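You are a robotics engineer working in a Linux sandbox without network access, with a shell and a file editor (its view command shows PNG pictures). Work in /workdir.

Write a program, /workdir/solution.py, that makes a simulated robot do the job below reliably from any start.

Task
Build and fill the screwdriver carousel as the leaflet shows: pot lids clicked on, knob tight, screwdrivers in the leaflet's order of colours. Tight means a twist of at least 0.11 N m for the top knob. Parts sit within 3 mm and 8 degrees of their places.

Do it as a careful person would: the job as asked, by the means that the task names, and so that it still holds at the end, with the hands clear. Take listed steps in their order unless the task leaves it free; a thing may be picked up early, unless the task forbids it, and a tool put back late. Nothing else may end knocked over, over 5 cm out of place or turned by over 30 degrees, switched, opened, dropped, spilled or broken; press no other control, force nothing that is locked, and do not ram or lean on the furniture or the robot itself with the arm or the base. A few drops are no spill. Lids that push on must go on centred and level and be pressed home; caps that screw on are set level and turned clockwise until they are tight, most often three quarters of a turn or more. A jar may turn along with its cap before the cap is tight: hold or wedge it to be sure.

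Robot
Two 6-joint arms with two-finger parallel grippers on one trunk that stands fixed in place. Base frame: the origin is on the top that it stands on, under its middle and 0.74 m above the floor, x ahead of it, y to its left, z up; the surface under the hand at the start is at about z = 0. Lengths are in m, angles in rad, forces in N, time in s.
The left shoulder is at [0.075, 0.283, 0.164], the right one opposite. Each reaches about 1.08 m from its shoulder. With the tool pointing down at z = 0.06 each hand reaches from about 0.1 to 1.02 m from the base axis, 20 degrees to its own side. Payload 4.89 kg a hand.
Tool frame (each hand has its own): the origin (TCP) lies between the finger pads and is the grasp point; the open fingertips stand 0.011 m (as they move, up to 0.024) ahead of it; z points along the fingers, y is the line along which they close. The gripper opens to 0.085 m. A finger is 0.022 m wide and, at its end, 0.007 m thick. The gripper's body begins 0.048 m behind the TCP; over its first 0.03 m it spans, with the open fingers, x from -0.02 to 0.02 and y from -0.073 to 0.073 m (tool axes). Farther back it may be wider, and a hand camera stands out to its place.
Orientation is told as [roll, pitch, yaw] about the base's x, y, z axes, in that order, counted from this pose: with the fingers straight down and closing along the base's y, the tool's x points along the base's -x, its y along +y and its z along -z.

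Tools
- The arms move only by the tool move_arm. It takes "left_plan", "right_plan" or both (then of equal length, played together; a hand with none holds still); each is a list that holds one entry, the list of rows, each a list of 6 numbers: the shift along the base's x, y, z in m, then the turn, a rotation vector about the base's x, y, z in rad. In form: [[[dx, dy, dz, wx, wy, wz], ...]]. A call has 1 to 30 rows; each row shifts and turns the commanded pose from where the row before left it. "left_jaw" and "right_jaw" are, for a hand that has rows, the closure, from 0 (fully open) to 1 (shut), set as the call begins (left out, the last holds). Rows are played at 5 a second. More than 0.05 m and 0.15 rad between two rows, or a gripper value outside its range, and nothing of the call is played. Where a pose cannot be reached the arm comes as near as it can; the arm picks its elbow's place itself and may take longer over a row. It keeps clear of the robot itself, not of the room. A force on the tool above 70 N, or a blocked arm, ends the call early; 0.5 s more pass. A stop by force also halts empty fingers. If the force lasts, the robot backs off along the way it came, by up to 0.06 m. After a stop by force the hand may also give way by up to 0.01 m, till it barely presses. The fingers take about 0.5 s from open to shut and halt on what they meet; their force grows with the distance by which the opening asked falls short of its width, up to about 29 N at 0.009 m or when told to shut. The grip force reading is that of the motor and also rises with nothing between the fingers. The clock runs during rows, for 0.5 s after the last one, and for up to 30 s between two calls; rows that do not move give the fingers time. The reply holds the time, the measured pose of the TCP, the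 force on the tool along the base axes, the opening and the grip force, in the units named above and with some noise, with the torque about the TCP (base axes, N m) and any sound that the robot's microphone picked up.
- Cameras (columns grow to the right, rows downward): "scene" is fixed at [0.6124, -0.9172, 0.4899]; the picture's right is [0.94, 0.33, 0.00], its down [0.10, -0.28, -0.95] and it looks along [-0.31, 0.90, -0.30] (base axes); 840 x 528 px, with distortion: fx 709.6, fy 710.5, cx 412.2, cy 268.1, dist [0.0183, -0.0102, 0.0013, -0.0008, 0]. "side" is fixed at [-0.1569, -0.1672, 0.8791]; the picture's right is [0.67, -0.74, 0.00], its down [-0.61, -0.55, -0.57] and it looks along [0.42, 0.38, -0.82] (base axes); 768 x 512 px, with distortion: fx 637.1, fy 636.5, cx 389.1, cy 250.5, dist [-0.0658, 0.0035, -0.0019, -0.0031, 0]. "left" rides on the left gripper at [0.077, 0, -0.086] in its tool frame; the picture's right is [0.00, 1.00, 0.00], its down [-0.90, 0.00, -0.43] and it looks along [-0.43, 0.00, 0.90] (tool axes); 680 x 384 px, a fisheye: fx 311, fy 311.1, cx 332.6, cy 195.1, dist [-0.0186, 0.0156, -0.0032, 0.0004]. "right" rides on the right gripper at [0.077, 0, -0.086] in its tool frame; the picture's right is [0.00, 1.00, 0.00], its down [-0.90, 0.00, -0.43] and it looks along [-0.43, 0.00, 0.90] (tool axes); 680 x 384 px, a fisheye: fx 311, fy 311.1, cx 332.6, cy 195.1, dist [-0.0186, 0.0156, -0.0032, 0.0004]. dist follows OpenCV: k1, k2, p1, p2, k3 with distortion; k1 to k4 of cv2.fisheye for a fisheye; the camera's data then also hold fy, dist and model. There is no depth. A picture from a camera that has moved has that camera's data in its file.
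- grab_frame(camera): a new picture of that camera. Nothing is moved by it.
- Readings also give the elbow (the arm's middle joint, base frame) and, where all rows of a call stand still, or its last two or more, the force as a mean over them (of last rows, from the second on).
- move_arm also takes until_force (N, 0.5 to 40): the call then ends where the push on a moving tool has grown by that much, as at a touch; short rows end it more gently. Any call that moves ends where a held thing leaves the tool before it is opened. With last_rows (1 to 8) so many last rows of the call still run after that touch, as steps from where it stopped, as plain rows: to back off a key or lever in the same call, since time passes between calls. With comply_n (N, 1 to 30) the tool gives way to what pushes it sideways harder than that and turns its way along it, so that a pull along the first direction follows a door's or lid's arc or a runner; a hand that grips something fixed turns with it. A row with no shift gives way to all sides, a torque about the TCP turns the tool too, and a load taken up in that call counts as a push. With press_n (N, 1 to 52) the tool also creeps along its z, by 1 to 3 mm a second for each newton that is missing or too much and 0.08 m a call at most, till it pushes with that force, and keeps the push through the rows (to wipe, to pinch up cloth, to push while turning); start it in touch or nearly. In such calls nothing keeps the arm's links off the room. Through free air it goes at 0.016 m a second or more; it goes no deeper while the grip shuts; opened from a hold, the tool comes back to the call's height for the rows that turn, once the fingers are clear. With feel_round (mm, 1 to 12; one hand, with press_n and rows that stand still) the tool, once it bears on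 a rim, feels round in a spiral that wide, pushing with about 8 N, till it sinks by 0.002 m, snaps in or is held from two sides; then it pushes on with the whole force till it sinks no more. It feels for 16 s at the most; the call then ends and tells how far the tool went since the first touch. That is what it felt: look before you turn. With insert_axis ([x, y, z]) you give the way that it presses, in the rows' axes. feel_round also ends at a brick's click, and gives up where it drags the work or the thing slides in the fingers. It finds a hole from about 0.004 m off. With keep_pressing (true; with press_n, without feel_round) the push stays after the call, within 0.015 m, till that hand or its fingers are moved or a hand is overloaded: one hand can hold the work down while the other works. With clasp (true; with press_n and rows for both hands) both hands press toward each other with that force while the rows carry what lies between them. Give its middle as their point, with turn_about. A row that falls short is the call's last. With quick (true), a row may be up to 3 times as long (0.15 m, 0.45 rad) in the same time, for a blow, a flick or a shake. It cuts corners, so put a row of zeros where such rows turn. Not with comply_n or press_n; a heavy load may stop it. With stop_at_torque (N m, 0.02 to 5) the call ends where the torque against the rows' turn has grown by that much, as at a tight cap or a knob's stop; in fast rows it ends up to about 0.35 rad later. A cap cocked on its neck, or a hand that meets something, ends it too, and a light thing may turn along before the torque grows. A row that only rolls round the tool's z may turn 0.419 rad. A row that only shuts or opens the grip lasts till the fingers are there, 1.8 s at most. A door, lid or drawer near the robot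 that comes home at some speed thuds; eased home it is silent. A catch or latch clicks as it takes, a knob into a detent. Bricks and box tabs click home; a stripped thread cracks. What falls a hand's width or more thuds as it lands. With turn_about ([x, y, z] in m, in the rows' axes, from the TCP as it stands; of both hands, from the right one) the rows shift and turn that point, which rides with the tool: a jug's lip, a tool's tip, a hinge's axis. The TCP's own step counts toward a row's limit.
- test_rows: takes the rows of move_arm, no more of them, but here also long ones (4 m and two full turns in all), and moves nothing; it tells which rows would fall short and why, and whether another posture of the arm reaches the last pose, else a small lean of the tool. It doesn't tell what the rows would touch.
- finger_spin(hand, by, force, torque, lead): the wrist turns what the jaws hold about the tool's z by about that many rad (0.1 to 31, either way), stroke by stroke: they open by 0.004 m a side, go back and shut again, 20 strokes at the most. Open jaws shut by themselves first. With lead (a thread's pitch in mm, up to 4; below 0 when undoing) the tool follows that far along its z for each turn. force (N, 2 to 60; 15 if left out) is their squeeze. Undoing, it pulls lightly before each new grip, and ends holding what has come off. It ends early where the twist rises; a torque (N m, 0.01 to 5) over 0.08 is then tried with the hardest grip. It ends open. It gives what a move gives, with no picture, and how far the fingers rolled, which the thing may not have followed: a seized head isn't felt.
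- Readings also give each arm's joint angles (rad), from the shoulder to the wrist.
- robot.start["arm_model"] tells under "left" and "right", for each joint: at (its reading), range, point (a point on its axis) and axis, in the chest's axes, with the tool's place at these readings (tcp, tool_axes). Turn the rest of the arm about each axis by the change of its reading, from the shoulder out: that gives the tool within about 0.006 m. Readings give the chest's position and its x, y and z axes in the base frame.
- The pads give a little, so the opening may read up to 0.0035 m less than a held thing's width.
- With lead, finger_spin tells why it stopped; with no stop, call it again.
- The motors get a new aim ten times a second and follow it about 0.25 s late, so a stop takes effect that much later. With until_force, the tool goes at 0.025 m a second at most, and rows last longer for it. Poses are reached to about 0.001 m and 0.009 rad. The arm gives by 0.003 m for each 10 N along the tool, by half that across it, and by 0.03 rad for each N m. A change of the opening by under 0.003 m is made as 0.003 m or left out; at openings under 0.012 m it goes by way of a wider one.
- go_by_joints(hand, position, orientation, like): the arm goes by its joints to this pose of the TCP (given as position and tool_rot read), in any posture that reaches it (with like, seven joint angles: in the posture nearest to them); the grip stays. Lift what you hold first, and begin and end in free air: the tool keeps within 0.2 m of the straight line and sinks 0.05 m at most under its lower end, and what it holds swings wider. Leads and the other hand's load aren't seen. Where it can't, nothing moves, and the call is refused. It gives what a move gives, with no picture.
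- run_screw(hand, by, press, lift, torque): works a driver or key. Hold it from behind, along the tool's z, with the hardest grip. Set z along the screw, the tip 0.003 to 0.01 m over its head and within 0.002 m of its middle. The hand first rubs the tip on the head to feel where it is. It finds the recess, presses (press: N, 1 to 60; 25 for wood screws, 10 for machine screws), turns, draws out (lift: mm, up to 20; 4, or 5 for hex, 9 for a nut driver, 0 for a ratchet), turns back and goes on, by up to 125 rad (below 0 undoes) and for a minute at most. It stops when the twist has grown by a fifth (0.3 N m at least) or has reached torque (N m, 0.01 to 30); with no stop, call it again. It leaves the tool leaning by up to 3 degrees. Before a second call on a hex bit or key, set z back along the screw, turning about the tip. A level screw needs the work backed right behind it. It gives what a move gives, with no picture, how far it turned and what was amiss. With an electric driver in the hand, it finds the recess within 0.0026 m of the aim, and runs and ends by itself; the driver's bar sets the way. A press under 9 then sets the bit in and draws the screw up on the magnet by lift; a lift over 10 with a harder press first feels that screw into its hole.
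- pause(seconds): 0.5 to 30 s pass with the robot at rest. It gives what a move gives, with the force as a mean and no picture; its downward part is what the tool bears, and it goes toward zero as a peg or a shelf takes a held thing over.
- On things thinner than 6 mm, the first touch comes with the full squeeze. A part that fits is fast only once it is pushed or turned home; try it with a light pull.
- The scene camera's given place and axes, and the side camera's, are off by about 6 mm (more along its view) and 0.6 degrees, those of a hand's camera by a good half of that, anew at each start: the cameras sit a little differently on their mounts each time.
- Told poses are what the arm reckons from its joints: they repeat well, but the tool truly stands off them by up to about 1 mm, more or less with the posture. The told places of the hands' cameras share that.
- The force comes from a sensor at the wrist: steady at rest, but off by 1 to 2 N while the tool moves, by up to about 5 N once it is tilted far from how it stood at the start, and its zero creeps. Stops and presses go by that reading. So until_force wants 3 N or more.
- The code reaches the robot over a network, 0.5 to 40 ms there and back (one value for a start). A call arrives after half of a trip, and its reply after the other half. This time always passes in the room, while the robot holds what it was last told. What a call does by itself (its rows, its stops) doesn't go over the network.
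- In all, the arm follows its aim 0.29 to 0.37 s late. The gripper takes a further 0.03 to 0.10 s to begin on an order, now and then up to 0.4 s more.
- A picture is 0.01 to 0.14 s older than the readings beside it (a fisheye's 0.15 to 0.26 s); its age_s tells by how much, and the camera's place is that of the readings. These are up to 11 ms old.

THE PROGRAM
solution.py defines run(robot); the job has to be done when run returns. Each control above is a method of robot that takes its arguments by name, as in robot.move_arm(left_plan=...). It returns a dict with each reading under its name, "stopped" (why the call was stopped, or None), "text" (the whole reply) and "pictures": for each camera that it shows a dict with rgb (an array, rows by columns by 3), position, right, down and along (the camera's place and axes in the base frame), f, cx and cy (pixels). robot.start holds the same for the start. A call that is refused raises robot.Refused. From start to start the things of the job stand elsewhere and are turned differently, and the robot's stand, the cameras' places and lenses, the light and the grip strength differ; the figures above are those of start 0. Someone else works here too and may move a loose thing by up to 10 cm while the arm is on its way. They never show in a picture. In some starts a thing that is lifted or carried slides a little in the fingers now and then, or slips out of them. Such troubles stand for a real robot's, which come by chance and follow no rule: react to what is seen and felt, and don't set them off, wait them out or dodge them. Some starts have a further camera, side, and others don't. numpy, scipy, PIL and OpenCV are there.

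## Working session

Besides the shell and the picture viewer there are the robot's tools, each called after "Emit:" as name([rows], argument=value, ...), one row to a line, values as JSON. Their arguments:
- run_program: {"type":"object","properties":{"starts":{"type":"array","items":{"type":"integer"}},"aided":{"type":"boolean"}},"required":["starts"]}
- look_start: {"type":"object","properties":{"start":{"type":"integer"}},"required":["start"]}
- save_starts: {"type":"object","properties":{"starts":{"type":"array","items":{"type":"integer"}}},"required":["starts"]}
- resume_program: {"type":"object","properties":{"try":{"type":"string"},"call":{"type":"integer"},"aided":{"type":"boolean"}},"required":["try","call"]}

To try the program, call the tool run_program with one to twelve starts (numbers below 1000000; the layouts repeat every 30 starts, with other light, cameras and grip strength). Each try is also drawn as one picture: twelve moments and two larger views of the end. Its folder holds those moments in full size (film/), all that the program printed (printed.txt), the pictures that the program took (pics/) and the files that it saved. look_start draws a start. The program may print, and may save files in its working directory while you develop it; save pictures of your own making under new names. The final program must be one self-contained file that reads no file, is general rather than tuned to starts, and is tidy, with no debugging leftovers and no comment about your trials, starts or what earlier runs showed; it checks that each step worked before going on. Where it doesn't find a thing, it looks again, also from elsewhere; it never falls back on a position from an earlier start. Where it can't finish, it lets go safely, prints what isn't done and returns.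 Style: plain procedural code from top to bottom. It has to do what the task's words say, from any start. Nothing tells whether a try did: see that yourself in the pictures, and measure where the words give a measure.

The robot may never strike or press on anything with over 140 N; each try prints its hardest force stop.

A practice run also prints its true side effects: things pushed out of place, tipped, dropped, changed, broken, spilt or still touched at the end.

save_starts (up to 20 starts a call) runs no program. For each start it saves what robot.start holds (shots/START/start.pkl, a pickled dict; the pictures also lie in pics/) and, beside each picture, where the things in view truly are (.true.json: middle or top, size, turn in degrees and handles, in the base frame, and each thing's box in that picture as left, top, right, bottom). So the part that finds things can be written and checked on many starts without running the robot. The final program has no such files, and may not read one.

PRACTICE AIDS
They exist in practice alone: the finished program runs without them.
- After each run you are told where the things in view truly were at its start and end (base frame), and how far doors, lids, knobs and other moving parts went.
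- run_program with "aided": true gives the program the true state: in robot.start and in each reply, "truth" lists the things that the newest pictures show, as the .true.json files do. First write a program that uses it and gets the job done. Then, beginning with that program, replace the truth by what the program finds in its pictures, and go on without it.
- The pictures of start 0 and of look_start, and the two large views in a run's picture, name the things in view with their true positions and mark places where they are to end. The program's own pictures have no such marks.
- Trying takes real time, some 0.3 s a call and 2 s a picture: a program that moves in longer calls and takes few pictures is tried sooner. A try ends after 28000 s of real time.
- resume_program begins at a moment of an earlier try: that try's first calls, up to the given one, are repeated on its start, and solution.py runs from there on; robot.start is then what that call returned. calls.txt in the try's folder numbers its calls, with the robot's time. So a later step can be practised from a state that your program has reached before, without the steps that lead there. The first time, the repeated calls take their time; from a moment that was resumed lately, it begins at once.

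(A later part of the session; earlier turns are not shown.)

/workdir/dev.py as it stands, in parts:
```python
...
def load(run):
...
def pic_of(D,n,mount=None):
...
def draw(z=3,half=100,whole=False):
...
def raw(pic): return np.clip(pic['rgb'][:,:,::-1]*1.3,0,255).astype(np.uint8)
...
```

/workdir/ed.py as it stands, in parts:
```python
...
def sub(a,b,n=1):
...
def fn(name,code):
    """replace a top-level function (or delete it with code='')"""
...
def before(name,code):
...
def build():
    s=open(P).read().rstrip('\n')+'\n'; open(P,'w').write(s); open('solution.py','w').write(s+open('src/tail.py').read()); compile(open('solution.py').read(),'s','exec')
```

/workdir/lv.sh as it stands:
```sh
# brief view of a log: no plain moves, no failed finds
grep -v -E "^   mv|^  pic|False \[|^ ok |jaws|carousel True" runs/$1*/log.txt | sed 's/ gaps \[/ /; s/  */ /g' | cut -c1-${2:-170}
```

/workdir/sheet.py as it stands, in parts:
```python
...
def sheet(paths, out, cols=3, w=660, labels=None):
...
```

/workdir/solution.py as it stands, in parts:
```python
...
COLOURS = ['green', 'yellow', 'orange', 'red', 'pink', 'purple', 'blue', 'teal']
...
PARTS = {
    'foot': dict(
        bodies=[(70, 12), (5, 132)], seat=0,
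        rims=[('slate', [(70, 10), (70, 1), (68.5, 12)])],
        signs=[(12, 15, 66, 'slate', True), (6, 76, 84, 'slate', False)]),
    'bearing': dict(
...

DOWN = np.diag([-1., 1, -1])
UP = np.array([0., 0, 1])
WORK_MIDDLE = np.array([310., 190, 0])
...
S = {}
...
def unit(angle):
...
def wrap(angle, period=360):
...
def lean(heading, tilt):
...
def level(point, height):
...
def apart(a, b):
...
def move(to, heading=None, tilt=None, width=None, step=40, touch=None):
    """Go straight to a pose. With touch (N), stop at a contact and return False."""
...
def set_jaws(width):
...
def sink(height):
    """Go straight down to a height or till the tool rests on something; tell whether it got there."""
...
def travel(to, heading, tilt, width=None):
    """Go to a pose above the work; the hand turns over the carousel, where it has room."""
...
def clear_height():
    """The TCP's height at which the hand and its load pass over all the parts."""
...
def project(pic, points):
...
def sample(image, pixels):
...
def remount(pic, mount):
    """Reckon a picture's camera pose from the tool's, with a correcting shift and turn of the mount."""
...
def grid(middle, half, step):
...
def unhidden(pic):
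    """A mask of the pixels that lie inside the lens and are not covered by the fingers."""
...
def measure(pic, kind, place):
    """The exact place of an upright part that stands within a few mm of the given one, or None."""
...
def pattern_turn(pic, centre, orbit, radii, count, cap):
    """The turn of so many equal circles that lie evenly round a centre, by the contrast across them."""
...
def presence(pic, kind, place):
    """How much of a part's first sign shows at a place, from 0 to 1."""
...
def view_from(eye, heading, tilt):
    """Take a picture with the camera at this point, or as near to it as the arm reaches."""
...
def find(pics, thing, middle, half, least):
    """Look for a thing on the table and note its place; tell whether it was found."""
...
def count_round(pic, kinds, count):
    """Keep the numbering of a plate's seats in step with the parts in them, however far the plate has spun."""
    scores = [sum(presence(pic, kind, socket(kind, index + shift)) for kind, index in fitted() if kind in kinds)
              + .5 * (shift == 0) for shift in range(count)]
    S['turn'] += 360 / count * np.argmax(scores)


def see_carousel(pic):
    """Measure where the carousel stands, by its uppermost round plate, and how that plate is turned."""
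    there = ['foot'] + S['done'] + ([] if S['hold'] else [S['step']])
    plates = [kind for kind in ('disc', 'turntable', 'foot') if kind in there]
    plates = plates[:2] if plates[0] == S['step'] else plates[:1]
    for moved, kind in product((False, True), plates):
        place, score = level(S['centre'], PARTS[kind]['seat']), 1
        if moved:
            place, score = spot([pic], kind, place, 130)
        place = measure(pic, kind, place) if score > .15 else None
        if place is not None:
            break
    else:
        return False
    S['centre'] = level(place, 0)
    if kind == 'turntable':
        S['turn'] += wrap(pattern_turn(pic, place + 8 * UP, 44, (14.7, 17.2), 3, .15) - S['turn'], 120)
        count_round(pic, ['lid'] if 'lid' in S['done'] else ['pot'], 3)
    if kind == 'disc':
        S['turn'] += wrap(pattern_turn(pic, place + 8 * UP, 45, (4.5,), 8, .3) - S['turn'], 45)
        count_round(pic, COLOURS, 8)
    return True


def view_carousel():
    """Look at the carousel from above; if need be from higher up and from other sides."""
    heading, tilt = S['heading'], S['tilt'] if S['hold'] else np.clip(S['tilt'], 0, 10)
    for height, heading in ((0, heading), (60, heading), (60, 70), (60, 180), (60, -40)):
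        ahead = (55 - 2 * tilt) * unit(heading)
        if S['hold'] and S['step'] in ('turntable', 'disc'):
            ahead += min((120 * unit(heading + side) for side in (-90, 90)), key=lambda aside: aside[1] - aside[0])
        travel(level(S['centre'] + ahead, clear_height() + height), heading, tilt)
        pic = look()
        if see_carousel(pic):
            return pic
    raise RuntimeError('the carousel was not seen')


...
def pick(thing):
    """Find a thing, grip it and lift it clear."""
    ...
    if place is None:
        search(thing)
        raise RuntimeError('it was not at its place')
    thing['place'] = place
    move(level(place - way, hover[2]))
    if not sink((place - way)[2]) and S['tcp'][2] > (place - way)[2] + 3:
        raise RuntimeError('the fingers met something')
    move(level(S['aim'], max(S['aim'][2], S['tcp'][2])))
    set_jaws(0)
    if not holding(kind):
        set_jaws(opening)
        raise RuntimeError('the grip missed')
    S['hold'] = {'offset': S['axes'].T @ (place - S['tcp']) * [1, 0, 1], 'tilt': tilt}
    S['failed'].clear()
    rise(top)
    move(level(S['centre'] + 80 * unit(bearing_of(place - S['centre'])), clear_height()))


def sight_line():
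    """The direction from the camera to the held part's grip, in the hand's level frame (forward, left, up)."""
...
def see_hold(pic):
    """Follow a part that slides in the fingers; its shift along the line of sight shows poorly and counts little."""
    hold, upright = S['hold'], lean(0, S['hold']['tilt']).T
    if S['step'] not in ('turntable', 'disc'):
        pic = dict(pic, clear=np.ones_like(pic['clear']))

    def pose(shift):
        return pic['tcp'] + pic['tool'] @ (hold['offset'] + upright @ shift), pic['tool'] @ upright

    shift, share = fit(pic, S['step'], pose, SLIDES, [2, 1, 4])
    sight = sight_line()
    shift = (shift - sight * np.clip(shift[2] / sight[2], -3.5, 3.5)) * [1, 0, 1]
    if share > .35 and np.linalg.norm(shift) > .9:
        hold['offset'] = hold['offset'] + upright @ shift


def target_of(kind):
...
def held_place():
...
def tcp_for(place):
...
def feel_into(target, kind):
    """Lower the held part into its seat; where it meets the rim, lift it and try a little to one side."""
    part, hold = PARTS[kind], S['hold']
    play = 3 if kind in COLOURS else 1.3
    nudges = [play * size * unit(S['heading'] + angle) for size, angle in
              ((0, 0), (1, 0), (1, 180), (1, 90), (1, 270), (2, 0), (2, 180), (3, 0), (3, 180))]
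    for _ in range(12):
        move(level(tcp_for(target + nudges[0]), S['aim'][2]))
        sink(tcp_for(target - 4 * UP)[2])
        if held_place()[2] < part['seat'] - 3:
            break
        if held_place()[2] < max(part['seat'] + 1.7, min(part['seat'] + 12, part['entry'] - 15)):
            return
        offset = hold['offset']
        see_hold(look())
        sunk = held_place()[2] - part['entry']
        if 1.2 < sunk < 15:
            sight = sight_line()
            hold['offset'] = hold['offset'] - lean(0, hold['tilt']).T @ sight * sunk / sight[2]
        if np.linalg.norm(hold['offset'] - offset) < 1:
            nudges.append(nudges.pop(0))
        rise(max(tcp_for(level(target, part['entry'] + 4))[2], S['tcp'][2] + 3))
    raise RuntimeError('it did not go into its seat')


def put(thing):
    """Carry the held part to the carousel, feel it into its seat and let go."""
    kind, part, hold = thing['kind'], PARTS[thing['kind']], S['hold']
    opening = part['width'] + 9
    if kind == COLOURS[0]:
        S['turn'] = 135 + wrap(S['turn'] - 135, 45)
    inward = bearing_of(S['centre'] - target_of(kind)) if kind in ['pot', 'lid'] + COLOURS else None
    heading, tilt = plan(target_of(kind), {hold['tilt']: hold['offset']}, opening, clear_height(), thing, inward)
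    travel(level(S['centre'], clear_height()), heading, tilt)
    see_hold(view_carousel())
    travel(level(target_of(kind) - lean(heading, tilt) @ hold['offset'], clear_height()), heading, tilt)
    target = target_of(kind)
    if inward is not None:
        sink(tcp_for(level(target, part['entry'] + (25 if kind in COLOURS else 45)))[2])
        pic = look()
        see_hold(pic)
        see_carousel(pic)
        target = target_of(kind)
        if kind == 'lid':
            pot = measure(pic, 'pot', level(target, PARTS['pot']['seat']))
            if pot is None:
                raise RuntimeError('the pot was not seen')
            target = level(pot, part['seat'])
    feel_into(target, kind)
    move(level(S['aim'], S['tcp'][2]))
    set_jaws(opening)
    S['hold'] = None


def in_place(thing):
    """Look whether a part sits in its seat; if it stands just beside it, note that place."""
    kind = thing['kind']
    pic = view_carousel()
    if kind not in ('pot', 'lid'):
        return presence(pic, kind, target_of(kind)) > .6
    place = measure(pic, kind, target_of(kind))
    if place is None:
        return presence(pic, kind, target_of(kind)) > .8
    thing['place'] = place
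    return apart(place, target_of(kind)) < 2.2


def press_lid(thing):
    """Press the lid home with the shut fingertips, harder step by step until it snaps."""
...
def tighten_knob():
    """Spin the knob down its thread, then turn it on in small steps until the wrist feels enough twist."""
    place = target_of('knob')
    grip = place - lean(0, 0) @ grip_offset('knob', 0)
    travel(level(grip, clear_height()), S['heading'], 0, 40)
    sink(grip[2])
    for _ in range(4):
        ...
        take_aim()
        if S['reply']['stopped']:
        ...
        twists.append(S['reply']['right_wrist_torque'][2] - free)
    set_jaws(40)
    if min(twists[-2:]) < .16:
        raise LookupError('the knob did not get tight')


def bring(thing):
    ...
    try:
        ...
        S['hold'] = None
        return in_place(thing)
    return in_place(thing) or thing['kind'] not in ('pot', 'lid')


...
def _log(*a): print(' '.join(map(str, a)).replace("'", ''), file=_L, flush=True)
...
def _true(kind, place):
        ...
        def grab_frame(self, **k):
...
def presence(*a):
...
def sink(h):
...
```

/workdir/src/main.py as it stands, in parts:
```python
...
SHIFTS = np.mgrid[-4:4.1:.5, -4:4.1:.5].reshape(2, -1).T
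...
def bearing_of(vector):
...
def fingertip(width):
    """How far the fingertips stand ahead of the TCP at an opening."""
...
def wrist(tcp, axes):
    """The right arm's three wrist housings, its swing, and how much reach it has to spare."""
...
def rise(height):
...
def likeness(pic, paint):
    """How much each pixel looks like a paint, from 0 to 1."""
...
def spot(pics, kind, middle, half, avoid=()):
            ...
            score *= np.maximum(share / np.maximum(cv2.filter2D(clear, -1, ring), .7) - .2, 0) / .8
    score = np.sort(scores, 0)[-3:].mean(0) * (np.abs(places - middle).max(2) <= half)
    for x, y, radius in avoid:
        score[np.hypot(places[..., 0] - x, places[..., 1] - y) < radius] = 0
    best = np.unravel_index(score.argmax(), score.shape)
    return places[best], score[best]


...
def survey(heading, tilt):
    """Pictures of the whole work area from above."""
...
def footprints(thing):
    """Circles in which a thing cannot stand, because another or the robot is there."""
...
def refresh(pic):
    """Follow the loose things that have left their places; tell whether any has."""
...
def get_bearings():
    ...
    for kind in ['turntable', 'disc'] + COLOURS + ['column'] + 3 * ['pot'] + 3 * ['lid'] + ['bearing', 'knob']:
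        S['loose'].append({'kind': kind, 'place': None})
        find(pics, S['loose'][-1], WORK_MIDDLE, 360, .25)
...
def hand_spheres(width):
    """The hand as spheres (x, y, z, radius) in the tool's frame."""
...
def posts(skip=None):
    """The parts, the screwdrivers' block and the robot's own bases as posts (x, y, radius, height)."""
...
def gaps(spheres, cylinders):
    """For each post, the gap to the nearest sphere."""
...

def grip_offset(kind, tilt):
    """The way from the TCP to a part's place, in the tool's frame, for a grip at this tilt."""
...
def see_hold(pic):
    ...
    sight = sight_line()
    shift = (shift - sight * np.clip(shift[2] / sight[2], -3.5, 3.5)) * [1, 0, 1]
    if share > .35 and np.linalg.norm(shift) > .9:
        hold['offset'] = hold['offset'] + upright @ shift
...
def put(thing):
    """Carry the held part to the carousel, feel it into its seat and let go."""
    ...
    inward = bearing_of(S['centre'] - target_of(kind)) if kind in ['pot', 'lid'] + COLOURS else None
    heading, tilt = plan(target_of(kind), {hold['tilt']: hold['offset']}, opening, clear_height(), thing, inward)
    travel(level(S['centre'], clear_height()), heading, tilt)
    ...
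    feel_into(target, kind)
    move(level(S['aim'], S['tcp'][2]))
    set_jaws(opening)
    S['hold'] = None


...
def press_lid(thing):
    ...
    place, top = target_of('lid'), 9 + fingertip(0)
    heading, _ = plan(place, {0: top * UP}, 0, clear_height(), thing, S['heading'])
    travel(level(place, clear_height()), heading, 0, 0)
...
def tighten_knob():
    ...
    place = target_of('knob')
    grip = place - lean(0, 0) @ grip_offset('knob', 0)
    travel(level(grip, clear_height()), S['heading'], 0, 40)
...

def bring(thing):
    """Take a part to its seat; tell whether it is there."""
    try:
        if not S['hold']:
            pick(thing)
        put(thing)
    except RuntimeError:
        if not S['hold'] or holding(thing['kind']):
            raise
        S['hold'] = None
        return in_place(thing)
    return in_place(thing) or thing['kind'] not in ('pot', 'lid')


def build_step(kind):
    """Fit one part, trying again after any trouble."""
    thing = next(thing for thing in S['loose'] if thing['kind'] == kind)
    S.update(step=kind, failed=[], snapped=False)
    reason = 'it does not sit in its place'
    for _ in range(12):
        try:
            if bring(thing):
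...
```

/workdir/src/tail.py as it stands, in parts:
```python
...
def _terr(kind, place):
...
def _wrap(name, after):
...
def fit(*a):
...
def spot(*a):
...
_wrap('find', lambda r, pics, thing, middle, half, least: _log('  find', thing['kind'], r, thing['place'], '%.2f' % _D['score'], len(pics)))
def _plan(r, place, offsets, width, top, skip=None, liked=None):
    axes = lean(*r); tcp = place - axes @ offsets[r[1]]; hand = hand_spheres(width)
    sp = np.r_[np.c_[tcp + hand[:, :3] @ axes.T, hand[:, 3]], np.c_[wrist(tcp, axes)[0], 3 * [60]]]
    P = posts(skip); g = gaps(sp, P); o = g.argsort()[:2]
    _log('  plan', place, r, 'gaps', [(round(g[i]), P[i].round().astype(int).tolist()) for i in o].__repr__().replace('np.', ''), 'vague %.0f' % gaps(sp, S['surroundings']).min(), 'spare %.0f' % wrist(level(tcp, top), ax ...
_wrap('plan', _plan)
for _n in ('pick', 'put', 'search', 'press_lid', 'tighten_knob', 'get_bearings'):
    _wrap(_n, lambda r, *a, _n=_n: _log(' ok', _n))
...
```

```bash
cd /workdir && cat > e1.py <<'E'
from ed import *
fn('look','''
def table_colour(pic, image):
    """The commonest colour in the work area."""
    pixels = project(pic, grid(WORK_MIDDLE, 230, 10))
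    colours = sample(image, pixels)[sample(pic['clear'], pixels) > .99] + 1
    alike = np.ptp(np.log(colours / colours[::20, None]), axis=2) < .09
    return np.median(colours[alike[alike.sum(1).argmax()]], 0)


def look():
    pic = dict(S['robot'].grab_frame(camera='right')['pictures']['right'],
               width=S['width'], tcp=S['tcp'], tool=S['axes'], paints={})
    remount(pic, S['mount'])
    pic['clear'] = unhidden(pic)
    image = cv2.GaussianBlur(pic['rgb'].astype(np.float32), (0, 0), .7)
    if S['table'] is None:
        S['table'] = table_colour(pic, image)
    pic['image'] = image / S['table']
    return pic
''')
sub("""    if kind == 'turntable':
        S['turn'] += wrap(pattern_turn(pic, place + 8 * UP, 44, (14.7, 17.2), 3, .15) - S['turn'], 120)
        count_round(pic, ['lid'] if 'lid' in S['done'] else ['pot'], 3)
    if kind == 'disc':
        S['turn'] += wrap(pattern_turn(pic, place + 8 * UP, 45, (4.5,), 8, .3) - S['turn'], 45)
        count_round(pic, COLOURS, 8)
    return True
""","""    if kind != 'foot':
        orbit, radii, count, cap = SEATS[kind]
        spin = wrap(pattern_turn(pic, place + 8 * UP, orbit, radii, count, cap) - S['turn'], 360 / count)
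        S['turn'] += spin
        if moved or abs(spin) > 6:
            count_round(pic, COLOURS if kind == 'disc' else ['lid' if 'lid' in S['done'] else 'pot'], count)
    return True
""")
sub("""+ .5 * (shift == 0) for""","""+ .7 * (shift == 0) for""")
sub("""
DOWN = np""","""# The seats on the two plates: their orbit, the radii of their edges, their count, and the edges' contrast.
SEATS = {'turntable': (44, (14.7, 17.2), 3, .15), 'disc': (45, (4.5,), 8, .3)}

DOWN = np""")
sub("""    if S['step'] not in ('turntable', 'disc'):
        pic = dict""","""    if S['step'] in COLOURS:
        return
    if S['step'] not in SEATS:
        pic = dict""")
sub("""              ((0, 0), (1, 0), (1, 180), (1, 90), (1, 270), (2, 0), (2, 180), (3, 0), (3, 180))]""","""              ((0, 0), (1, 0), (1, 180), (1, 90), (1, 270), (2, 0), (2, 180))]""")
sub("""        sink(tcp_for(target - 4 * UP)[2])
        if held_place()[2] < part['seat'] - 3:
            break
        if held_place()[2] < max(part['seat'] + 1.7, min(part['seat'] + 12, part['entry'] - 15)):
            return
        offset = hold['offset']
        see_hold(look())
        sunk = held_place()[2] - part['entry']
        if 1.2 < sunk < 15:
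            sight = sight_line()
            hold['offset'] = hold['offset'] - lean(0, hold['tilt']).T @ sight * sunk / sight[2]
""","""        if sink(tcp_for(target - 8 * UP)[2]):
            break
        if held_place()[2] < min((part['seat'] + part['entry']) / 2, part['seat'] + 20):
            return
        offset = hold['offset']
        if kind not in COLOURS:
            see_hold(look())
            sunk, sight = held_place()[2] - part['entry'], sight_line()
            if 1.2 < sunk < 15:
                hold['offset'] = hold['offset'] - lean(0, hold['tilt']).T @ sight * sunk / sight[2]
""")
fn('view_carousel','''
def carousel_views():
    """Pictures in which the carousel was measured: from above, then from higher up and from other sides."""
    heading, tilt = S['heading'], S['tilt'] if S['hold'] else np.clip(S['tilt'], 0, 10)
    for height, heading in ((0, heading), (60, heading), (60, 70), (60, 180), (60, -40)):
        ahead = (55 - 2 * tilt) * unit(heading)
        if S['hold'] and S['step'] in SEATS:
            ahead += min((120 * unit(heading + side) for side in (-90, 90)), key=lambda aside: aside[1] - aside[0])
        travel(level(S['centre'] + ahead, clear_height() + height), heading, tilt)
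        pic = look()
        if see_carousel(pic):
            yield pic
''')
sub("""    see_hold(view_carousel())
""","""    pic = next(carousel_views(), None)
    if pic is None:
        raise RuntimeError('the carousel was not seen')
    see_hold(pic)
""")
fn('in_place','''
def in_place(thing):
    """Look whether a part sits in its seat; if it stands just beside it, note that place."""
    kind = thing['kind']
    for pic in carousel_views():
        place, shown = measure(pic, kind, target_of(kind)), presence(pic, kind, target_of(kind))
        if place is not None and kind in ('pot', 'lid') and shown > .4:
            thing['place'] = place
            if apart(place, target_of(kind)) < 2.2:
                return True
        elif shown > .7 or (kind == 'column' and place is not None):
            return True
    return False
''')
sub("""        return in_place(thing)
    return in_place(thing) or thing['kind'] not in ('pot', 'lid')
""","""        return apart(S['tcp'], S['centre']) < 75 and in_place(thing)
    # A part that was felt all the way down the spindle cannot be anywhere else.
    return PARTS[thing['kind']]['entry'] == 132 or in_place(thing)
""")
sub("""    set_jaws(0)
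    twists = [0]
    while len(twists) < 30 and min(twists[-2:]) < .16:
""","""    set_jaws(0)
    # Leaning on the knob keeps the foot from turning along.
    move(S['aim'] - 2.5 * UP)
    twists = [0]
    while len(twists) < 20 and min(twists[-2:]) < .16:
""")
sub("""    set_jaws(40)
    if min(twists[-2:]) < .16:""","""    move(S['aim'] + 2.5 * UP)
    set_jaws(40)
    if min(twists[-2:]) < .16 and np.mean(twists[-8:]) < .125:""")
build()
E
python3 e1.py && cp solution.py sol_dev.py && cat > exp1.py <<'E'

def build_step(kind):
    if S.get('over'): return
    S['over'] = True
    things = [t for t in S['loose'] if t['kind'] in COLOURS + ['column', 'knob']]
    for round_ in range(3):
        for thing in list(things):
            kind = thing['kind']; S.update(step=kind, failed=[])
            _log('== STEP', kind, 'call', _D['calls'] + _D['n'] - 1)
            try:
                pick(thing)
                up = tcp_for(thing['place'])
                move(level(up, up[2] + 125))
                if not sink(up[2] - 1) and S['tcp'][2] > up[2] + 12: _log('!! missed on return')
                set_jaws(PARTS[kind]['width'] + 11); S['hold'] = None
            except LookupError: things.remove(thing)
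            except RuntimeError as e:
                if S['hold']:
                    S['hold'] = None; last = thing['place']
                    pics = [view_from(level(.75 * last + .25 * WORK_MIDDLE + 70 * unit(a), 360), -80, -15) for a in (0, 120, 240)]
                    _log('!! DROP', kind, last, 'pics', pics[0]['n'], _true(kind, last))
                    if not find(pics, thing, last, 140, .45): things.remove(thing); thing['place'] = None
E
cat exp1.py >> solution.py
```

```text
(no output)
```

Emit:
run_program(starts=[0,1,5,9], aided=true)

```text
start 0: the program ran to its end; ended at 1018 s after 487 calls; force stops 0; side effects: none; picture: runs/018_start0/film.png
truly, at the start (base frame, m): carousel foot middle [0.284, 0.112, 0.066], turned -91.0 degrees; thrust bearing middle [0.257, 0.428, 0.005], turned -68.0 degrees; lower turntable middle [0.45, 0.08, 0.013], turned -98.0 degrees; screw pot middle [0.204, 0.001, 0.012], turned -152.0 degrees; screw pot middle [0.124, 0.148, 0.012], turned 164.0 degrees; screw pot middle [0.338, -0.02, 0.012], turned 102.0 degrees; column middle [0.395, 0.209, 0.025], turned -65.0 degrees; holder disc middle [0.416, 0.356, 0.01], turned 137.0 degrees; red screwdriver middle [0.236, 0.311, 0.06], turned -94.0 degrees; orange screwdriver middle [0.189, 0.272, 0.06], turned -94.0 degrees; yellow screwdriver middle [0.229, 0.227, 0.06], turned -94.0 degrees; green screwdriver middle [0.195, 0.356, 0.06], turned -94.0 degrees; teal screwdriver middle [0.239, 0.352, 0.06], turned -94.0 degrees; blue screwdriver middle [0.192, 0.314, 0.06], turned -94.0 degrees; purple screwdriver middle [0.232, 0.269, 0.06], turned -94.0 degrees; pink screwdriver middle [0.185, 0.23, 0.06], turned -94.0 degrees
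truly, at the end (base frame, m): carousel foot middle [0.284, 0.112, 0.066], turned -91.0 degrees; thrust bearing middle [0.257, 0.428, 0.005], turned -68.0 degrees; lower turntable middle [0.45, 0.08, 0.013], turned -98.0 degrees; screw pot middle [0.204, 0.001, 0.012], turned -152.0 degrees; screw pot middle [0.124, 0.148, 0.012], turned 164.0 degrees; screw pot middle [0.338, -0.02, 0.012], turned 102.0 degrees; column middle [0.394, 0.209, 0.025], turned -63.0 degrees; holder disc middle [0.416, 0.356, 0.01], turned 137.0 degrees; red screwdriver middle [0.236, 0.311, 0.06], turned -91.0 degrees; orange screwdriver middle [0.188, 0.273, 0.06], turned -90.0 degrees; yellow screwdriver middle [0.229, 0.228, 0.06], turned -94.0 degrees; green screwdriver middle [0.195, 0.357, 0.06], turned -94.0 degrees; teal screwdriver middle [0.239, 0.353, 0.06], turned -88.0 degrees; blue screwdriver middle [0.192, 0.315, 0.06], turned -95.0 degrees; purple screwdriver middle [0.233, 0.27, 0.06], turned -94.0 degrees; pink screwdriver middle [0.185, 0.231, 0.06], turned -94.0 degrees

start 1: the program ran to its end; ended at 1010 s after 482 calls; force stops 0; side effects: none; picture: runs/018_start1/film.png
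truly, at the start (base frame, m): carousel foot middle [0.286, 0.101, 0.066], turned -91.0 degrees; thrust bearing middle [0.367, 0.23, 0.005], turned 111.0 degrees; lower turntable middle [0.454, 0.075, 0.013], turned -87.0 degrees; screw pot middle [0.212, -0.026, 0.012], turned 174.0 degrees; screw pot middle [0.507, -0.046, 0.012], turned 22.0 degrees; screw pot middle [0.157, -0.033, 0.012], turned 151.0 degrees; column middle [0.332, -0.018, 0.025], turned 109.0 degrees; holder disc middle [0.462, 0.405, 0.01], turned 176.0 degrees; red screwdriver middle [0.282, 0.311, 0.06], turned -92.0 degrees; orange screwdriver middle [0.236, 0.271, 0.06], turned -92.0 degrees; yellow screwdriver middle [0.278, 0.227, 0.06], turned -92.0 degrees; green screwdriver middle [0.239, 0.355, 0.06], turned -92.0 degrees; teal screwdriver middle [0.283, 0.353, 0.06], turned -92.0 degrees; blue screwdriver middle [0.238, 0.313, 0.06], turned -92.0 degrees; purple screwdriver middle [0.28, 0.269, 0.06], turned -92.0 degrees; pink screwdriver middle [0.234, 0.229, 0.06], turned -92.0 degrees
truly, at the end (base frame, m): carousel foot middle [0.286, 0.101, 0.066], turned -91.0 degrees; thrust bearing middle [0.367, 0.23, 0.005], turned 111.0 degrees; lower turntable middle [0.454, 0.075, 0.013], turned -87.0 degrees; screw pot middle [0.212, -0.026, 0.012], turned 174.0 degrees; screw pot middle [0.507, -0.046, 0.012], turned 22.0 degrees; screw pot middle [0.157, -0.033, 0.012], turned 151.0 degrees; column middle [0.331, -0.018, 0.025], turned 112.0 degrees; holder disc middle [0.462, 0.405, 0.01], turned 176.0 degrees; red screwdriver middle [0.281, 0.311, 0.06], turned -89.0 degrees; orange screwdriver middle [0.235, 0.271, 0.06], turned -92.0 degrees; yellow screwdriver middle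 [0.278, 0.228, 0.06], turned -93.0 degrees; green screwdriver middle [0.239, 0.355, 0.06], turned -92.0 degrees; teal screwdriver middle [0.284, 0.353, 0.06], turned -89.0 degrees; blue screwdriver middle [0.237, 0.313, 0.06], turned -89.0 degrees; purple screwdriver middle [0.28, 0.269, 0.06], turned -93.0 degrees; pink screwdriver middle [0.234, 0.23, 0.06], turned -92.0 degrees

start 5: the program ran to its end; ended at 1004 s after 485 calls; force stops 0; side effects: none; picture: runs/018_start5/film.png
truly, at the start (base frame, m): carousel foot middle [0.28, 0.111, 0.066], turned -84.0 degrees; thrust bearing middle [0.306, 0.421, 0.005], turned -22.0 degrees; lower turntable middle [0.45, 0.096, 0.013], turned -89.0 degrees; screw pot middle [0.127, 0.119, 0.012], turned 102.0 degrees; screw pot middle [0.206, -0.031, 0.012], turned 151.0 degrees; screw pot middle [0.38, -0.045, 0.012], turned -76.0 degrees; column middle [0.457, -0.003, 0.025], turned -106.0 degrees; holder disc middle [0.437, 0.277, 0.01], turned 105.0 degrees; red screwdriver middle [0.276, 0.317, 0.06], turned -80.0 degrees; orange screwdriver middle [0.24, 0.268, 0.06], turned -80.0 degrees; yellow screwdriver middle [0.291, 0.234, 0.06], turned -80.0 degrees; green screwdriver middle [0.226, 0.35, 0.06], turned -80.0 degrees; teal screwdriver middle [0.269, 0.358, 0.06], turned -80.0 degrees; blue screwdriver middle [0.233, 0.309, 0.06], turned -80.0 degrees; purple screwdriver middle [0.283, 0.275, 0.06], turned -80.0 degrees; pink screwdriver middle [0.247, 0.226, 0.06], turned -80.0 degrees
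truly, at the end (base frame, m): carousel foot middle [0.28, 0.111, 0.066], turned -84.0 degrees; thrust bearing middle [0.306, 0.421, 0.005], turned -22.0 degrees; lower turntable middle [0.45, 0.096, 0.013], turned -89.0 degrees; screw pot middle [0.127, 0.119, 0.012], turned 102.0 degrees; screw pot middle [0.206, -0.031, 0.012], turned 151.0 degrees; screw pot middle [0.38, -0.045, 0.012], turned -76.0 degrees; column middle [0.406, 0.006, 0.01], turned 118.0 degrees; holder disc middle [0.437, 0.277, 0.01], turned 105.0 degrees; red screwdriver middle [0.277, 0.318, 0.06], turned -80.0 degrees; orange screwdriver middle [0.242, 0.269, 0.06], turned -80.0 degrees; yellow screwdriver middle [0.292, 0.236, 0.06], turned -77.0 degrees; green screwdriver middle [0.227, 0.352, 0.06], turned -80.0 degrees; teal screwdriver middle [0.27, 0.359, 0.06], turned -80.0 degrees; blue screwdriver middle [0.234, 0.311, 0.06], turned -80.0 degrees; purple screwdriver middle [0.285, 0.276, 0.06], turned -75.0 degrees; pink screwdriver middle [0.249, 0.228, 0.06], turned -79.0 degrees

start 9: the program ran to its end; ended at 1077 s after 502 calls; force stops 0; side effects: none; picture: runs/018_start9/film.png
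truly, at the start (base frame, m): carousel foot middle [0.28, 0.115, 0.066], turned -90.0 degrees; thrust bearing middle [0.429, -0.059, 0.005], turned 171.0 degrees; lower turntable middle [0.443, 0.059, 0.013], turned -81.0 degrees; screw pot middle [0.133, 0.115, 0.012], turned -17.0 degrees; screw pot middle [0.169, 0.035, 0.012], turned -119.0 degrees; screw pot middle [0.416, 0.261, 0.012], turned -166.0 degrees; column middle [0.49, -0.05, 0.025], turned -102.0 degrees; holder disc middle [0.362, 0.395, 0.01], turned -104.0 degrees; red screwdriver middle [0.238, 0.355, 0.06], turned -96.0 degrees; orange screwdriver middle [0.19, 0.318, 0.06], turned -96.0 degrees; yellow screwdriver middle [0.229, 0.271, 0.06], turned -96.0 degrees; green screwdriver middle [0.199, 0.401, 0.06], turned -96.0 degrees; teal screwdriver middle [0.243, 0.396, 0.06], turned -96.0 degrees; blue screwdriver middle [0.195, 0.359, 0.06], turned -96.0 degrees; purple screwdriver middle [0.234, 0.313, 0.06], turned -96.0 degrees; pink screwdriver middle [0.186, 0.276, 0.06], turned -96.0 degrees
truly, at the end (base frame, m): carousel foot middle [0.28, 0.115, 0.066], turned -90.0 degrees; thrust bearing middle [0.429, -0.059, 0.005], turned 171.0 degrees; lower turntable middle [0.443, 0.059, 0.013], turned -81.0 degrees; screw pot middle [0.133, 0.115, 0.012], turned -17.0 degrees; screw pot middle [0.169, 0.035, 0.012], turned -119.0 degrees; screw pot middle [0.416, 0.261, 0.012], turned -166.0 degrees; column middle [0.514, -0.017, 0.01], turned 122.0 degrees; holder disc middle [0.362, 0.395, 0.01], turned -104.0 degrees; red screwdriver middle [0.239, 0.354, 0.06], turned -96.0 degrees; orange screwdriver middle [0.19, 0.318, 0.06], turned -93.0 degrees; yellow screwdriver middle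 [0.229, 0.272, 0.06], turned -96.0 degrees; green screwdriver middle [0.199, 0.401, 0.06], turned -98.0 degrees; teal screwdriver middle [0.242, 0.397, 0.06], turned -96.0 degrees; blue screwdriver middle [0.194, 0.359, 0.06], turned -89.0 degrees; purple screwdriver middle [0.233, 0.313, 0.06], turned -96.0 degrees; pink screwdriver middle [0.185, 0.276, 0.06], turned -97.0 degrees
```

```bash
cd /workdir && cp sol_dev.py solution.py; for s in 0 1 5 9; do echo "--- $s"; awk '/== STEP/{k=$3; n++} /^!!/{print n, k": "$0}' runs/018_start$s/log.txt | sed 's/RuntimeError//; s/(right hand)//; s/; the comm.*//; s/size.*tilt/tilt/' | cut -c1-200; done; grep -h "touch" runs/018*/log.txt | grep -o "HELD.*" | tr -d '[]' | awk '{ if ($2*$2+$4*$4>4) print}' | head -20
```

```text
--- 0
--- 1
--- 5
29 column: !! pick  stopped in row 5 : the held thing left the tool
29 column: !! DROP column [458.5  -4.6   0. ] pics 70 {name: column, centre: [0.406, 0.006, 0.01], tilt: 90, foot_top_z: [-0.004, 0.025]}
--- 9
18 teal: !! pick  it was not at its place
29 column: !! pick  stopped in row 5 : the held thing left the tool
29 column: !! DROP column [489.9 -49.5   0. ] pics 73 {name: column, centre: [0.514, -0.017, 0.01], tilt: 90, foot_top_z: [-0.004, 0.025]}
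HELD -0.9  0.  -1.9 tilt 0
HELD -0.7 -0.2 -3.1 tilt 0
HELD  0.2 -0.5 -3.3 tilt 0
HELD -0.2 -0.3 -2.  tilt 1
HELD -0.8  0.8 -5.6 tilt 1
```

```bash
cd /workdir && grep -B8 "!! pick RuntimeError it was not" runs/018_start9/log.txt | grep -E "measure|find|pic|plan" | cut -c1-120; cat > t4.py <<'E'
from dev import *
ims=[];L=[]
for run,ns,P in (('018_start5',(70,71,72),(406,6,11)),('018_start9',(73,74,75),(514,-17,11)),('016_start0',None,(370,172,11))):
    D=load(run)
    if ns is None: ns=[p['n'] for p in D['pics'] if any(t['name']=='column' and t['tilt']>80 for t in p['truth'])][:3]; print(ns)
    for n in ns:
        q=pic_of(D,n); g=grid(np.array(P,float),60,.5)[::-1]; ims.append(sample(raw(q).astype(np.float32),project(q,g)).astype(np.uint8)); L.append(str(n))
    print([(t['centre'],t['yaw'],t['size'] if 'size' in t else t.keys()) for t in D['pics'][ns[-1]]['truth'] if t['name']=='column'])
    px=project(q,g); ims.append(np.uint8(255*np.dstack([sample(likeness(q,k),px) for k in('grey','bare','dark')]))); L.append('')
sheet(ims,'v/a.png',6,240,L)
E
python3 t4.py
```

```text
  pic 48
  pic 49
  pic 50
  find teal True [241.9 397.4   6. ] 0.63 3
!! pick RuntimeError it was not at its place
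[([0.406, 0.006, 0.01], 118.0, [0.022, 0.022, 0.049])]
[([0.514, -0.017, 0.01], 122.0, [0.022, 0.022, 0.049])]
[68, 69, 70]
[([0.37, 0.172, 0.01], -8.0, [0.022, 0.022, 0.049])]
```

View /workdir/v/a.png

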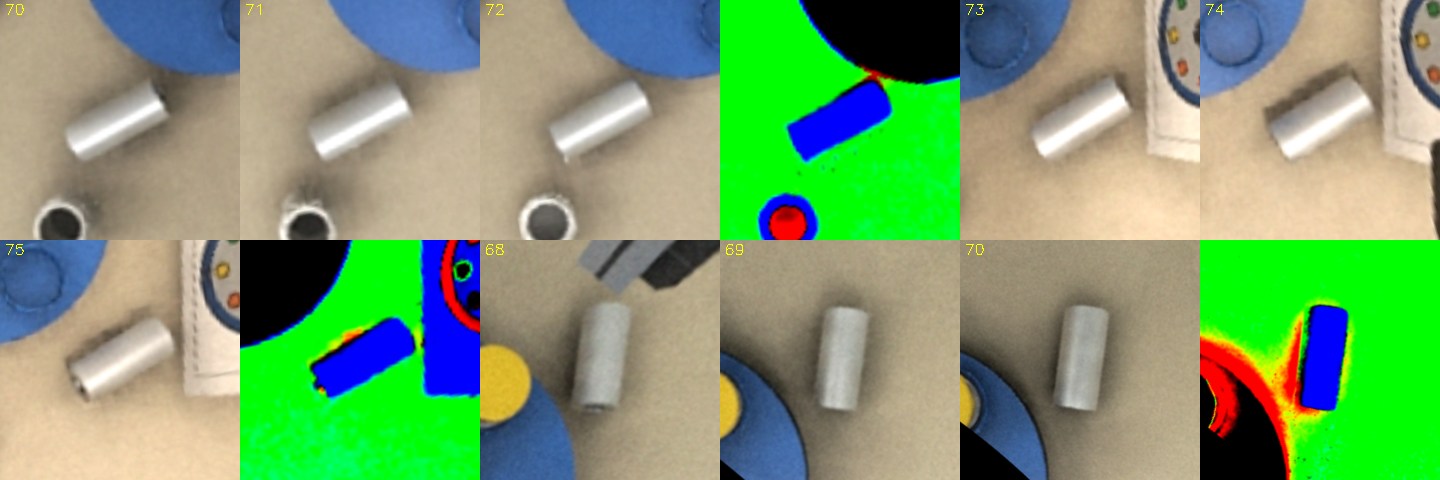

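```bash
cd /workdir && cat > e1.py <<'E'
from ed import *
before('outward','''
def spot_fallen(pics, kind, middle, half, avoid):
    """The likeliest middle of a grey part that lies on its side, the bearing of its axis, and a score up to 1."""
    radius, length = PARTS[kind]['bodies'][0]
    places, around = grid(level(middle, radius), half + 36, 1.5), grid(0, 36, 1.5)
    grey, views = 0, 0
    for pic in pics:
        pixels = project(pic, places)
        seen = sample(pic['clear'], pixels) * (np.linalg.norm(places - pic['eye'], axis=2) < 1.2 * pic['eye'][2])
        grey, views = grey + seen * sample(likeness(pic, 'grey'), pixels), views + seen
    grey = np.where(views > .5, grey / np.maximum(views, .5), .5)
    choices = []
    for angle in range(0, 180, 4):
        beyond = np.maximum(abs(around @ unit(angle)) - length / 2, abs(around @ unit(angle + 90)) - radius)
        inside, outside = beyond < 0, (beyond > 0) & (beyond < 6)
        scores = cv2.filter2D(grey, -1, inside / inside.sum() - outside / outside.sum())
        place, score = peak(places, scores, middle, half, avoid)
        choices.append((place, angle, score))
    return max(choices, key=lambda choice: choice[2])
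''')
sub("""    score = np.sort(scores, 0)[-3:].mean(0) * (np.abs(places - middle).max(2) <= half)
    for x, y, radius in avoid:
        score[np.hypot(places[..., 0] - x, places[..., 1] - y) < radius] = 0
    best = np.unravel_index(score.argmax(), score.shape)
    return places[best], score[best]
""","""    return peak(places, np.sort(scores, 0)[-3:].mean(0), middle, half, avoid)
""")
before('spot','''
def peak(places, scores, middle, half, avoid):
    """The place with the highest score within a square and outside some circles, and that score."""
    scores = scores * (np.abs(places - middle)[..., :2].max(2) <= half)
    for x, y, radius in avoid:
        scores[np.hypot(places[..., 0] - x, places[..., 1] - y) < radius] = 0
    best = np.unravel_index(scores.argmax(), scores.shape)
    return places[best], scores[best]
''')
sub("""        thing['place'] = place
        if thing['kind'] in COLOURS:""","""        thing.update(place=place, lies=None)
        if thing['kind'] in COLOURS:""")
fn('search','''
def find_fallen(pics, thing, middle, half):
    """Look for a thing that lies on its side; note its middle and the bearing of its top end."""
    if thing['kind'] not in ('column', 'pot'):
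        return False
    place, angle, score = spot_fallen(pics, thing['kind'], middle, half, footprints(thing))
    if score > .55:
        expected = bearing_of(place - middle) if thing['lies'] is None else thing['lies']
        thing.update(place=place, lies=expected + wrap(angle - expected, 180))
    return score > .55


def search(thing):
    """Look for a thing that is not at its place: round where it last was, then everywhere from three sides."""
    if thing['place'] is not None:
        last, thing['place'] = thing['place'], None
        eyes = [.75 * last + .25 * WORK_MIDDLE + 70 * unit(angle) for angle in (0, 120, 240)]
        pics = [view_from(level(eye, 360), -80, -15) for eye in eyes]
        if find(pics, thing, last, 140, .45) or find_fallen(pics, thing, last, 140):
            return
    for heading, tilt in ((-80, -15), (70, 0), (170, -10)):
        pics = survey(heading, tilt)
        if find(pics, thing, WORK_MIDDLE, 360, .3) or find_fallen(pics, thing, WORK_MIDDLE, 360):
            return
    raise LookupError('it was not found')
''')
sub("S['loose'].append({'kind': kind, 'place': None})","S['loose'].append({'kind': kind, 'place': None, 'lies': None})")
fn('plan','''
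def plan(place, offsets, width, top, skip=None, liked=None, headings=range(-100, 245, 5)):
    """The cost, heading and tilt of the pose with most room for the hand at a place and on the way up to a height.

    offsets gives, for each tilt on offer, the way from the TCP to the place in the tool's frame.
    """
    hand, known = hand_spheres(width), posts(skip)
    vague = S['surroundings'][np.linalg.norm(S['surroundings'][:, :2] - place[:2], axis=1) < 300]
    liked = wrist(place, DOWN)[1] if liked is None else liked
    choices = []
    for (tilt, offset), heading in product(offsets.items(), headings):
        heading = 72 + wrap(heading - 72)
        axes = lean(heading, tilt)
        tcp = place - axes @ offset
        cost = .4 * abs(tilt) + .03 * abs(wrap(heading - liked))
        cost += 300 * sum(abs(heading - a) < 25 and tilt == b for a, b in S['failed'])
        for pose in (tcp, level(tcp, top), level(S['centre'], top)):
            housings, swing, spare = wrist(pose, axes)
            cost += 200 * max(-spare, 0) + 200 * max(abs(heading - swing) - 163, 0)
            spheres = np.r_[np.c_[pose + hand[:, :3] @ axes.T, hand[:, 3]], np.c_[housings, 3 * [60]]]
            cost += (np.maximum(10 - gaps(spheres, known), 0) ** 2).sum()
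            if pose is tcp:
                cost += 1.5 * max(10 - gaps(spheres, vague).min(initial=10), 0)
        choices.append((cost, heading, tilt))
    return min(choices)
''')
fn('grip_offset','''
def grip_offset(width, low, tilt):
    """The way from the TCP to a point that lies so far below the fingertips, in the tool's frame."""
    slope = np.radians(tilt)
    height = low + fingertip(width) * np.cos(slope) + 11 * np.sin(slope)
    return lean(0, tilt).T @ [12 * np.sin(slope), 0, -height]


def raising_offsets(kind):
    """For each backward tilt, the way from the TCP to the middle of a lying part that is to be raised upright."""
    part, offsets = PARTS[kind], {}
    radius, length = part['bodies'][0]
    for tilt in (-50, -42, -34):
        ahead = (lean(0, tilt) @ grip_offset(part['width'], part['low'] - length / 2, tilt + 90))[0]
        below = (lean(0, -tilt) @ grip_offset(part['width'], 1.5 - radius, -tilt))[2]
        offsets[tilt] = lean(0, tilt).T @ [ahead, 0, below]
    return offsets
''')
fn('holding','''
def holding(width):
    return abs(S['width'] - width + 1) < 3.5 and S['reply']['right_grip_force'] > 5


def close_on(place, offset, width, tilt):
    """Lower the open fingers round a part and shut them; it will be carried at the given tilt."""
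    tcp = place - lean(S['heading'], S['tilt']) @ offset
    move(level(tcp, S['aim'][2]))
    if not sink(tcp[2]) and S['tcp'][2] > tcp[2] + 3:
        raise RuntimeError('the fingers met something')
    move(level(S['aim'], max(S['aim'][2], S['tcp'][2])))
    set_jaws(0)
    if not holding(width):
        set_jaws(width + 11)
        raise RuntimeError('the grip missed')
    S['hold'] = {'offset': S['axes'].T @ (place - S['tcp']) * [1, 0, 1], 'width': width, 'tilt': tilt,
                 'home': (S['tcp'], S['heading'], S['tilt'])}
    S['failed'].clear()


def let_go():
    move(level(S['aim'], S['tcp'][2]))
    set_jaws(S['hold']['width'] + 9)
    S['hold'] = None


def set_down(tcp, heading, tilt):
    """Lower the held part onto the table, with the hand at about this pose, and let go."""
    travel(level(S['centre'] + 80 * unit(bearing_of(tcp - S['centre'])), clear_height()), heading, tilt)
    move(level(tcp, max(tcp[2] + 130, S['aim'][2] - 55)))
    sink(tcp[2] - 3)
    let_go()
''')
fn('pick','''
def grip_standing(thing, top):
    kind, part = thing['kind'], PARTS[thing['kind']]
    opening = part['width'] + 11
    # Parts that go far down the spindle are held aslant, so that the palm passes the spindle's top.
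    tilts = [28] if kind in ('bearing', 'turntable') else [0, 10, 20, 30]
    offsets = {tilt: grip_offset(part['width'], part['low'], tilt) for tilt in tilts}
    _, heading, tilt = plan(thing['place'], offsets, opening, top, thing)
    tcp = thing['place'] - lean(heading, tilt) @ offsets[tilt]
    S['failed'].append((heading, tilt))
    travel(level(tcp, clear_height()), heading, tilt, opening)
    if refresh(look()):
        S['failed'].pop()
        raise RuntimeError('something was moved')
    if not sink(tcp[2] + part['bodies'][-1][1] - part['low'] + 20):
        raise RuntimeError('something is in the way')
    pic = look()
    place, score = spot([pic], kind, thing['place'], 9)
    place = measure(pic, kind, place if score > .2 else thing['place'])
    if place is None:
        search(thing)
        raise RuntimeError('it was not at its place')
    thing['place'] = place
    close_on(place, offsets[tilt], part['width'], tilt)


def lay_clear(thing, top):
    """Move a lying part to where the turntable stood, turned so that the hand can raise it there."""
    radius, length = PARTS[thing['kind']]['bodies'][0]
    clear, grips = level(S['clear'], radius), []
    for width, turn in ((2 * radius, 0), (length, 90)):
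        offsets = {tilt: grip_offset(width, 1.5 - radius, tilt) for tilt in (0, 15, 30)}
        cost, heading, tilt = plan(thing['place'], offsets, width + 11, top, thing, None, thing['lies'] + turn + np.array([0, 180]))
        grips.append((cost + turn / 5, heading, tilt, width, offsets[tilt]))
    _, heading, tilt, width, offset = min(grips, key=lambda grip: grip[0])
    turns = []
    for turn in range(0, 360, 15):
        cost, landing, _ = plan(clear, {tilt: offset}, width + 11, top, thing, None, [heading + turn])
        cost += plan(clear, raising_offsets(thing['kind']), 2 * radius + 11, top, thing, None, [thing['lies'] + turn])[0]
        turns.append((cost, turn, landing))
    _, turn, landing = min(turns)
    S['failed'].append((heading, tilt))
    travel(level(thing['place'] - lean(heading, tilt) @ offset, top), heading, tilt, width + 11)
    close_on(thing['place'], offset, width, tilt)
    rise(top)
    set_down(clear - lean(landing, tilt) @ offset, landing, tilt)
    thing.update(place=clear, lies=thing['lies'] + turn)


def grip_fallen(thing, top):
    """Grip a lying part with the hand leaning over its top end, so that a quarter turn raises it."""
    kind, width, last = thing['kind'], PARTS[thing['kind']]['width'], thing['place']
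    pics = [view_from(level(last + 30 * unit(angle), 270), -80, -15) for angle in (10, 190)]
    if not find_fallen(pics, thing, last, 30):
        search(thing)
        raise RuntimeError('it was not at its place')
    offsets = raising_offsets(kind)
    cost, heading, tilt = plan(thing['place'], offsets, width + 11, top, thing, None, [thing['lies']])
    if cost > 60 and apart(thing['place'], S['clear']) > 15:
        lay_clear(thing, top)
        raise RuntimeError('it lay awkwardly')
    S['failed'].append((heading, tilt))
    travel(level(thing['place'] - lean(heading, tilt) @ offsets[tilt], top), heading, tilt, width + 11)
    half = PARTS[kind]['bodies'][0][1] / 2 * unit(heading)
    close_on(thing['place'] - half, offsets[tilt] - lean(heading, tilt).T @ half, width, tilt + 90)


def pick(thing):
    """Find a part, grip it and lift it clear."""
    if thing['place'] is None:
        search(thing)
    top = max(clear_height(), PARTS[thing['kind']]['low'] + 160)
    if thing['lies'] is None:
        grip_standing(thing, top)
    else:
        grip_fallen(thing, top)
    if thing['kind'] == 'turntable':
        S['clear'] = thing['place']
    rise(top)
    move(level(S['centre'] + 80 * unit(bearing_of(thing['place'] - S['centre'])), clear_height()))
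''')
sub("""    shift = (shift - sight * np.clip(shift[2] / sight[2], -3.5, 3.5)) * [1, 0, 1]
""","""    weighted = sight * [1, 0, 4]
    shift = (shift - sight * np.clip(shift @ weighted / (sight @ weighted), -3.5, 3.5)) * [1, 0, 1]
""")
sub("""                hold['offset'] = hold['offset'] - lean(0, hold['tilt']).T @ sight * sunk / sight[2]
""","""                hold['offset'] = hold['offset'] + lean(0, hold['tilt']).T @ [min(-sight[0] / sight[2], 1), 0, -1] * sunk
""")
sub("    heading, tilt = plan(target_of(kind)","    _, heading, tilt = plan(target_of(kind)")
sub("""    move(level(S['aim'], S['tcp'][2]))
    set_jaws(opening)
    S['hold'] = None
""","""    let_go()
""")
sub("    heading, _ = plan(place","    _, heading, _ = plan(place")
sub("grip_offset('knob', 0)","grip_offset(PARTS['knob']['width'], PARTS['knob']['low'], 0)")
fn('bring','''
def bring(thing):
    """Take a part to its seat and tell whether it is there; after a trouble the hand is left empty."""
    try:
        pick(thing)
        put(thing)
    except RuntimeError:
        if not S['hold']:
            raise
        if holding(S['hold']['width']):
            with suppress(RuntimeError):
                set_down(*S['hold']['home'])
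        if S['hold'] and holding(S['hold']['width']):
            raise LookupError('the part could not be put back')
        lost, S['hold'] = S['hold'], None
        if not (lost and apart(S['tcp'], S['centre']) < 75 and in_place(thing)):
            raise
        return True
    # A part that was felt all the way down the spindle cannot be anywhere else.
    return PARTS[thing['kind']]['entry'] == 132 or in_place(thing)
''')
s=open('src/tail.py').read()
s=s.replace("def _plan(r, place, offsets, width, top, skip=None, liked=None):\n","def _plan(r, place, offsets, width, top, skip=None, liked=None, headings=None):\n    if headings is not None and len(offsets) == 1 or headings is not None and apart(place, S['clear']) < .01: return\n    cost, *r = r\n").replace("_log('  plan', place, r,","_log('  plan', place, 'h%.0f/%.0f cost %.0f' % (*r, cost),")
s=s.replace("for _n in ('pick',","_wrap('spot_fallen', lambda r, *a: _log('  fallen', r[0], r[1], '%.2f' % r[2], _terr(a[1], r[0])))\nfor _n in ('lay_clear', 'pick',")
open('src/tail.py','w').write(s)
build()
E
python3 e1.py && cat > t4.py <<'E'
from dev import *
for run,ns,last in (('018_start5',(70,71,72),(458,-4,0)),('018_start9',(73,74,75),(490,-50,0)),('016_start0',(68,69,70),(395,209,0)),('018_start5',range(12),WORK_MIDDLE),('018_start9',range(12),WORK_MIDDLE),('017_start3',range(12),WORK_MIDDLE)):
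    D=load(run); pics=[pic_of(D,n) for n in ns]; S['loose']=D['pics'][max(ns[-1],13)]['loose']; th=[t for t in S['loose'] if t['kind']=='column'][0]
    for k in('column','pot'): print(run,k,spot_fallen(pics,k,np.array(last,float),140 if len(ns)==3 else 360,footprints(th)),end=' ')
    print()
print(raising_offsets('column'),raising_offsets('pot'))
D=load('018_start9'); q=pic_of(D,47); P=[t['place'] for t in S['loose'] if t['kind']=='teal']; print(P,S['step']); print(fit(q,'teal',lambda v:(np.array([242,397,6.])+level(v,0),np.eye(3)),SHIFTS,[5,5])); cv2.imwrite('v/a.png',draw(3,70))
E
python3 t4.py; grep -B22 "!! pick RuntimeError it was not" runs/018_start9/log.txt | grep -E "measure|plan" | cut -c1-120
```

```text
018_start5 column (array([405.5,   5. ,  11. ]), 28, np.float32(0.7796286)) 018_start5 pot (array([393.5,  -1. ,  14. ]), 116, np.float32(0.64412624)) 
018_start9 column (array([515.5, -18.5,  11. ]), 32, np.float32(0.76796764)) 018_start9 pot (array([506.5, -23. ,  14. ]), 124, np.float32(0.6121633)) 
016_start0 column (array([372.5, 173. ,  11. ]), 88, np.float32(0.78382397)) 016_start0 pot (array([372.5, 183.5,  14. ]), 0, np.float32(0.6374496)) 
018_start5 column (array([ 562. , -144.5,   11. ]), 164, np.float32(0.5495193)) 018_start5 pot (array([ 497.5, -107. ,   14. ]), 0, np.float32(0.50667745)) 
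018_start9 column (array([550., 364.,  11.]), 88, np.float32(0.5243666)) 018_start9 pot (array([556. , -21.5,  14. ]), 0, np.float32(0.50255805)) 
017_start3 column (array([553., 328.,  11.]), 88, np.float32(0.52712154)) 017_start3 pot (array([553., 337.,  14.]), 0, np.float32(0.47192782)) 
{-50: array([ 5.05,  0.  , 28.83]), -42: array([ 7.13,  0.  , 28.03]), -34: array([ 9.02,  0.  , 26.53])} {-50: array([ 3.81,  0.  , 22.3 ]), -42: array([ 5.06,  0.  , 21.74]), -34: array([ 6.14,  0.  , 20.58])}
[array([243.41, 395.86,   6.  ])] teal
(array([ 0.53, -1.5 ]), np.float64(0.4375))
  plan [243.4 395.9   6. ] (70, 10) gaps [(10, [199, 400, 8, 114]), (18, [239, 355, 8, 114])] vague 143 spare 47
  measure teal [243.4 395.9   6. ] -> None share 0.42 
```

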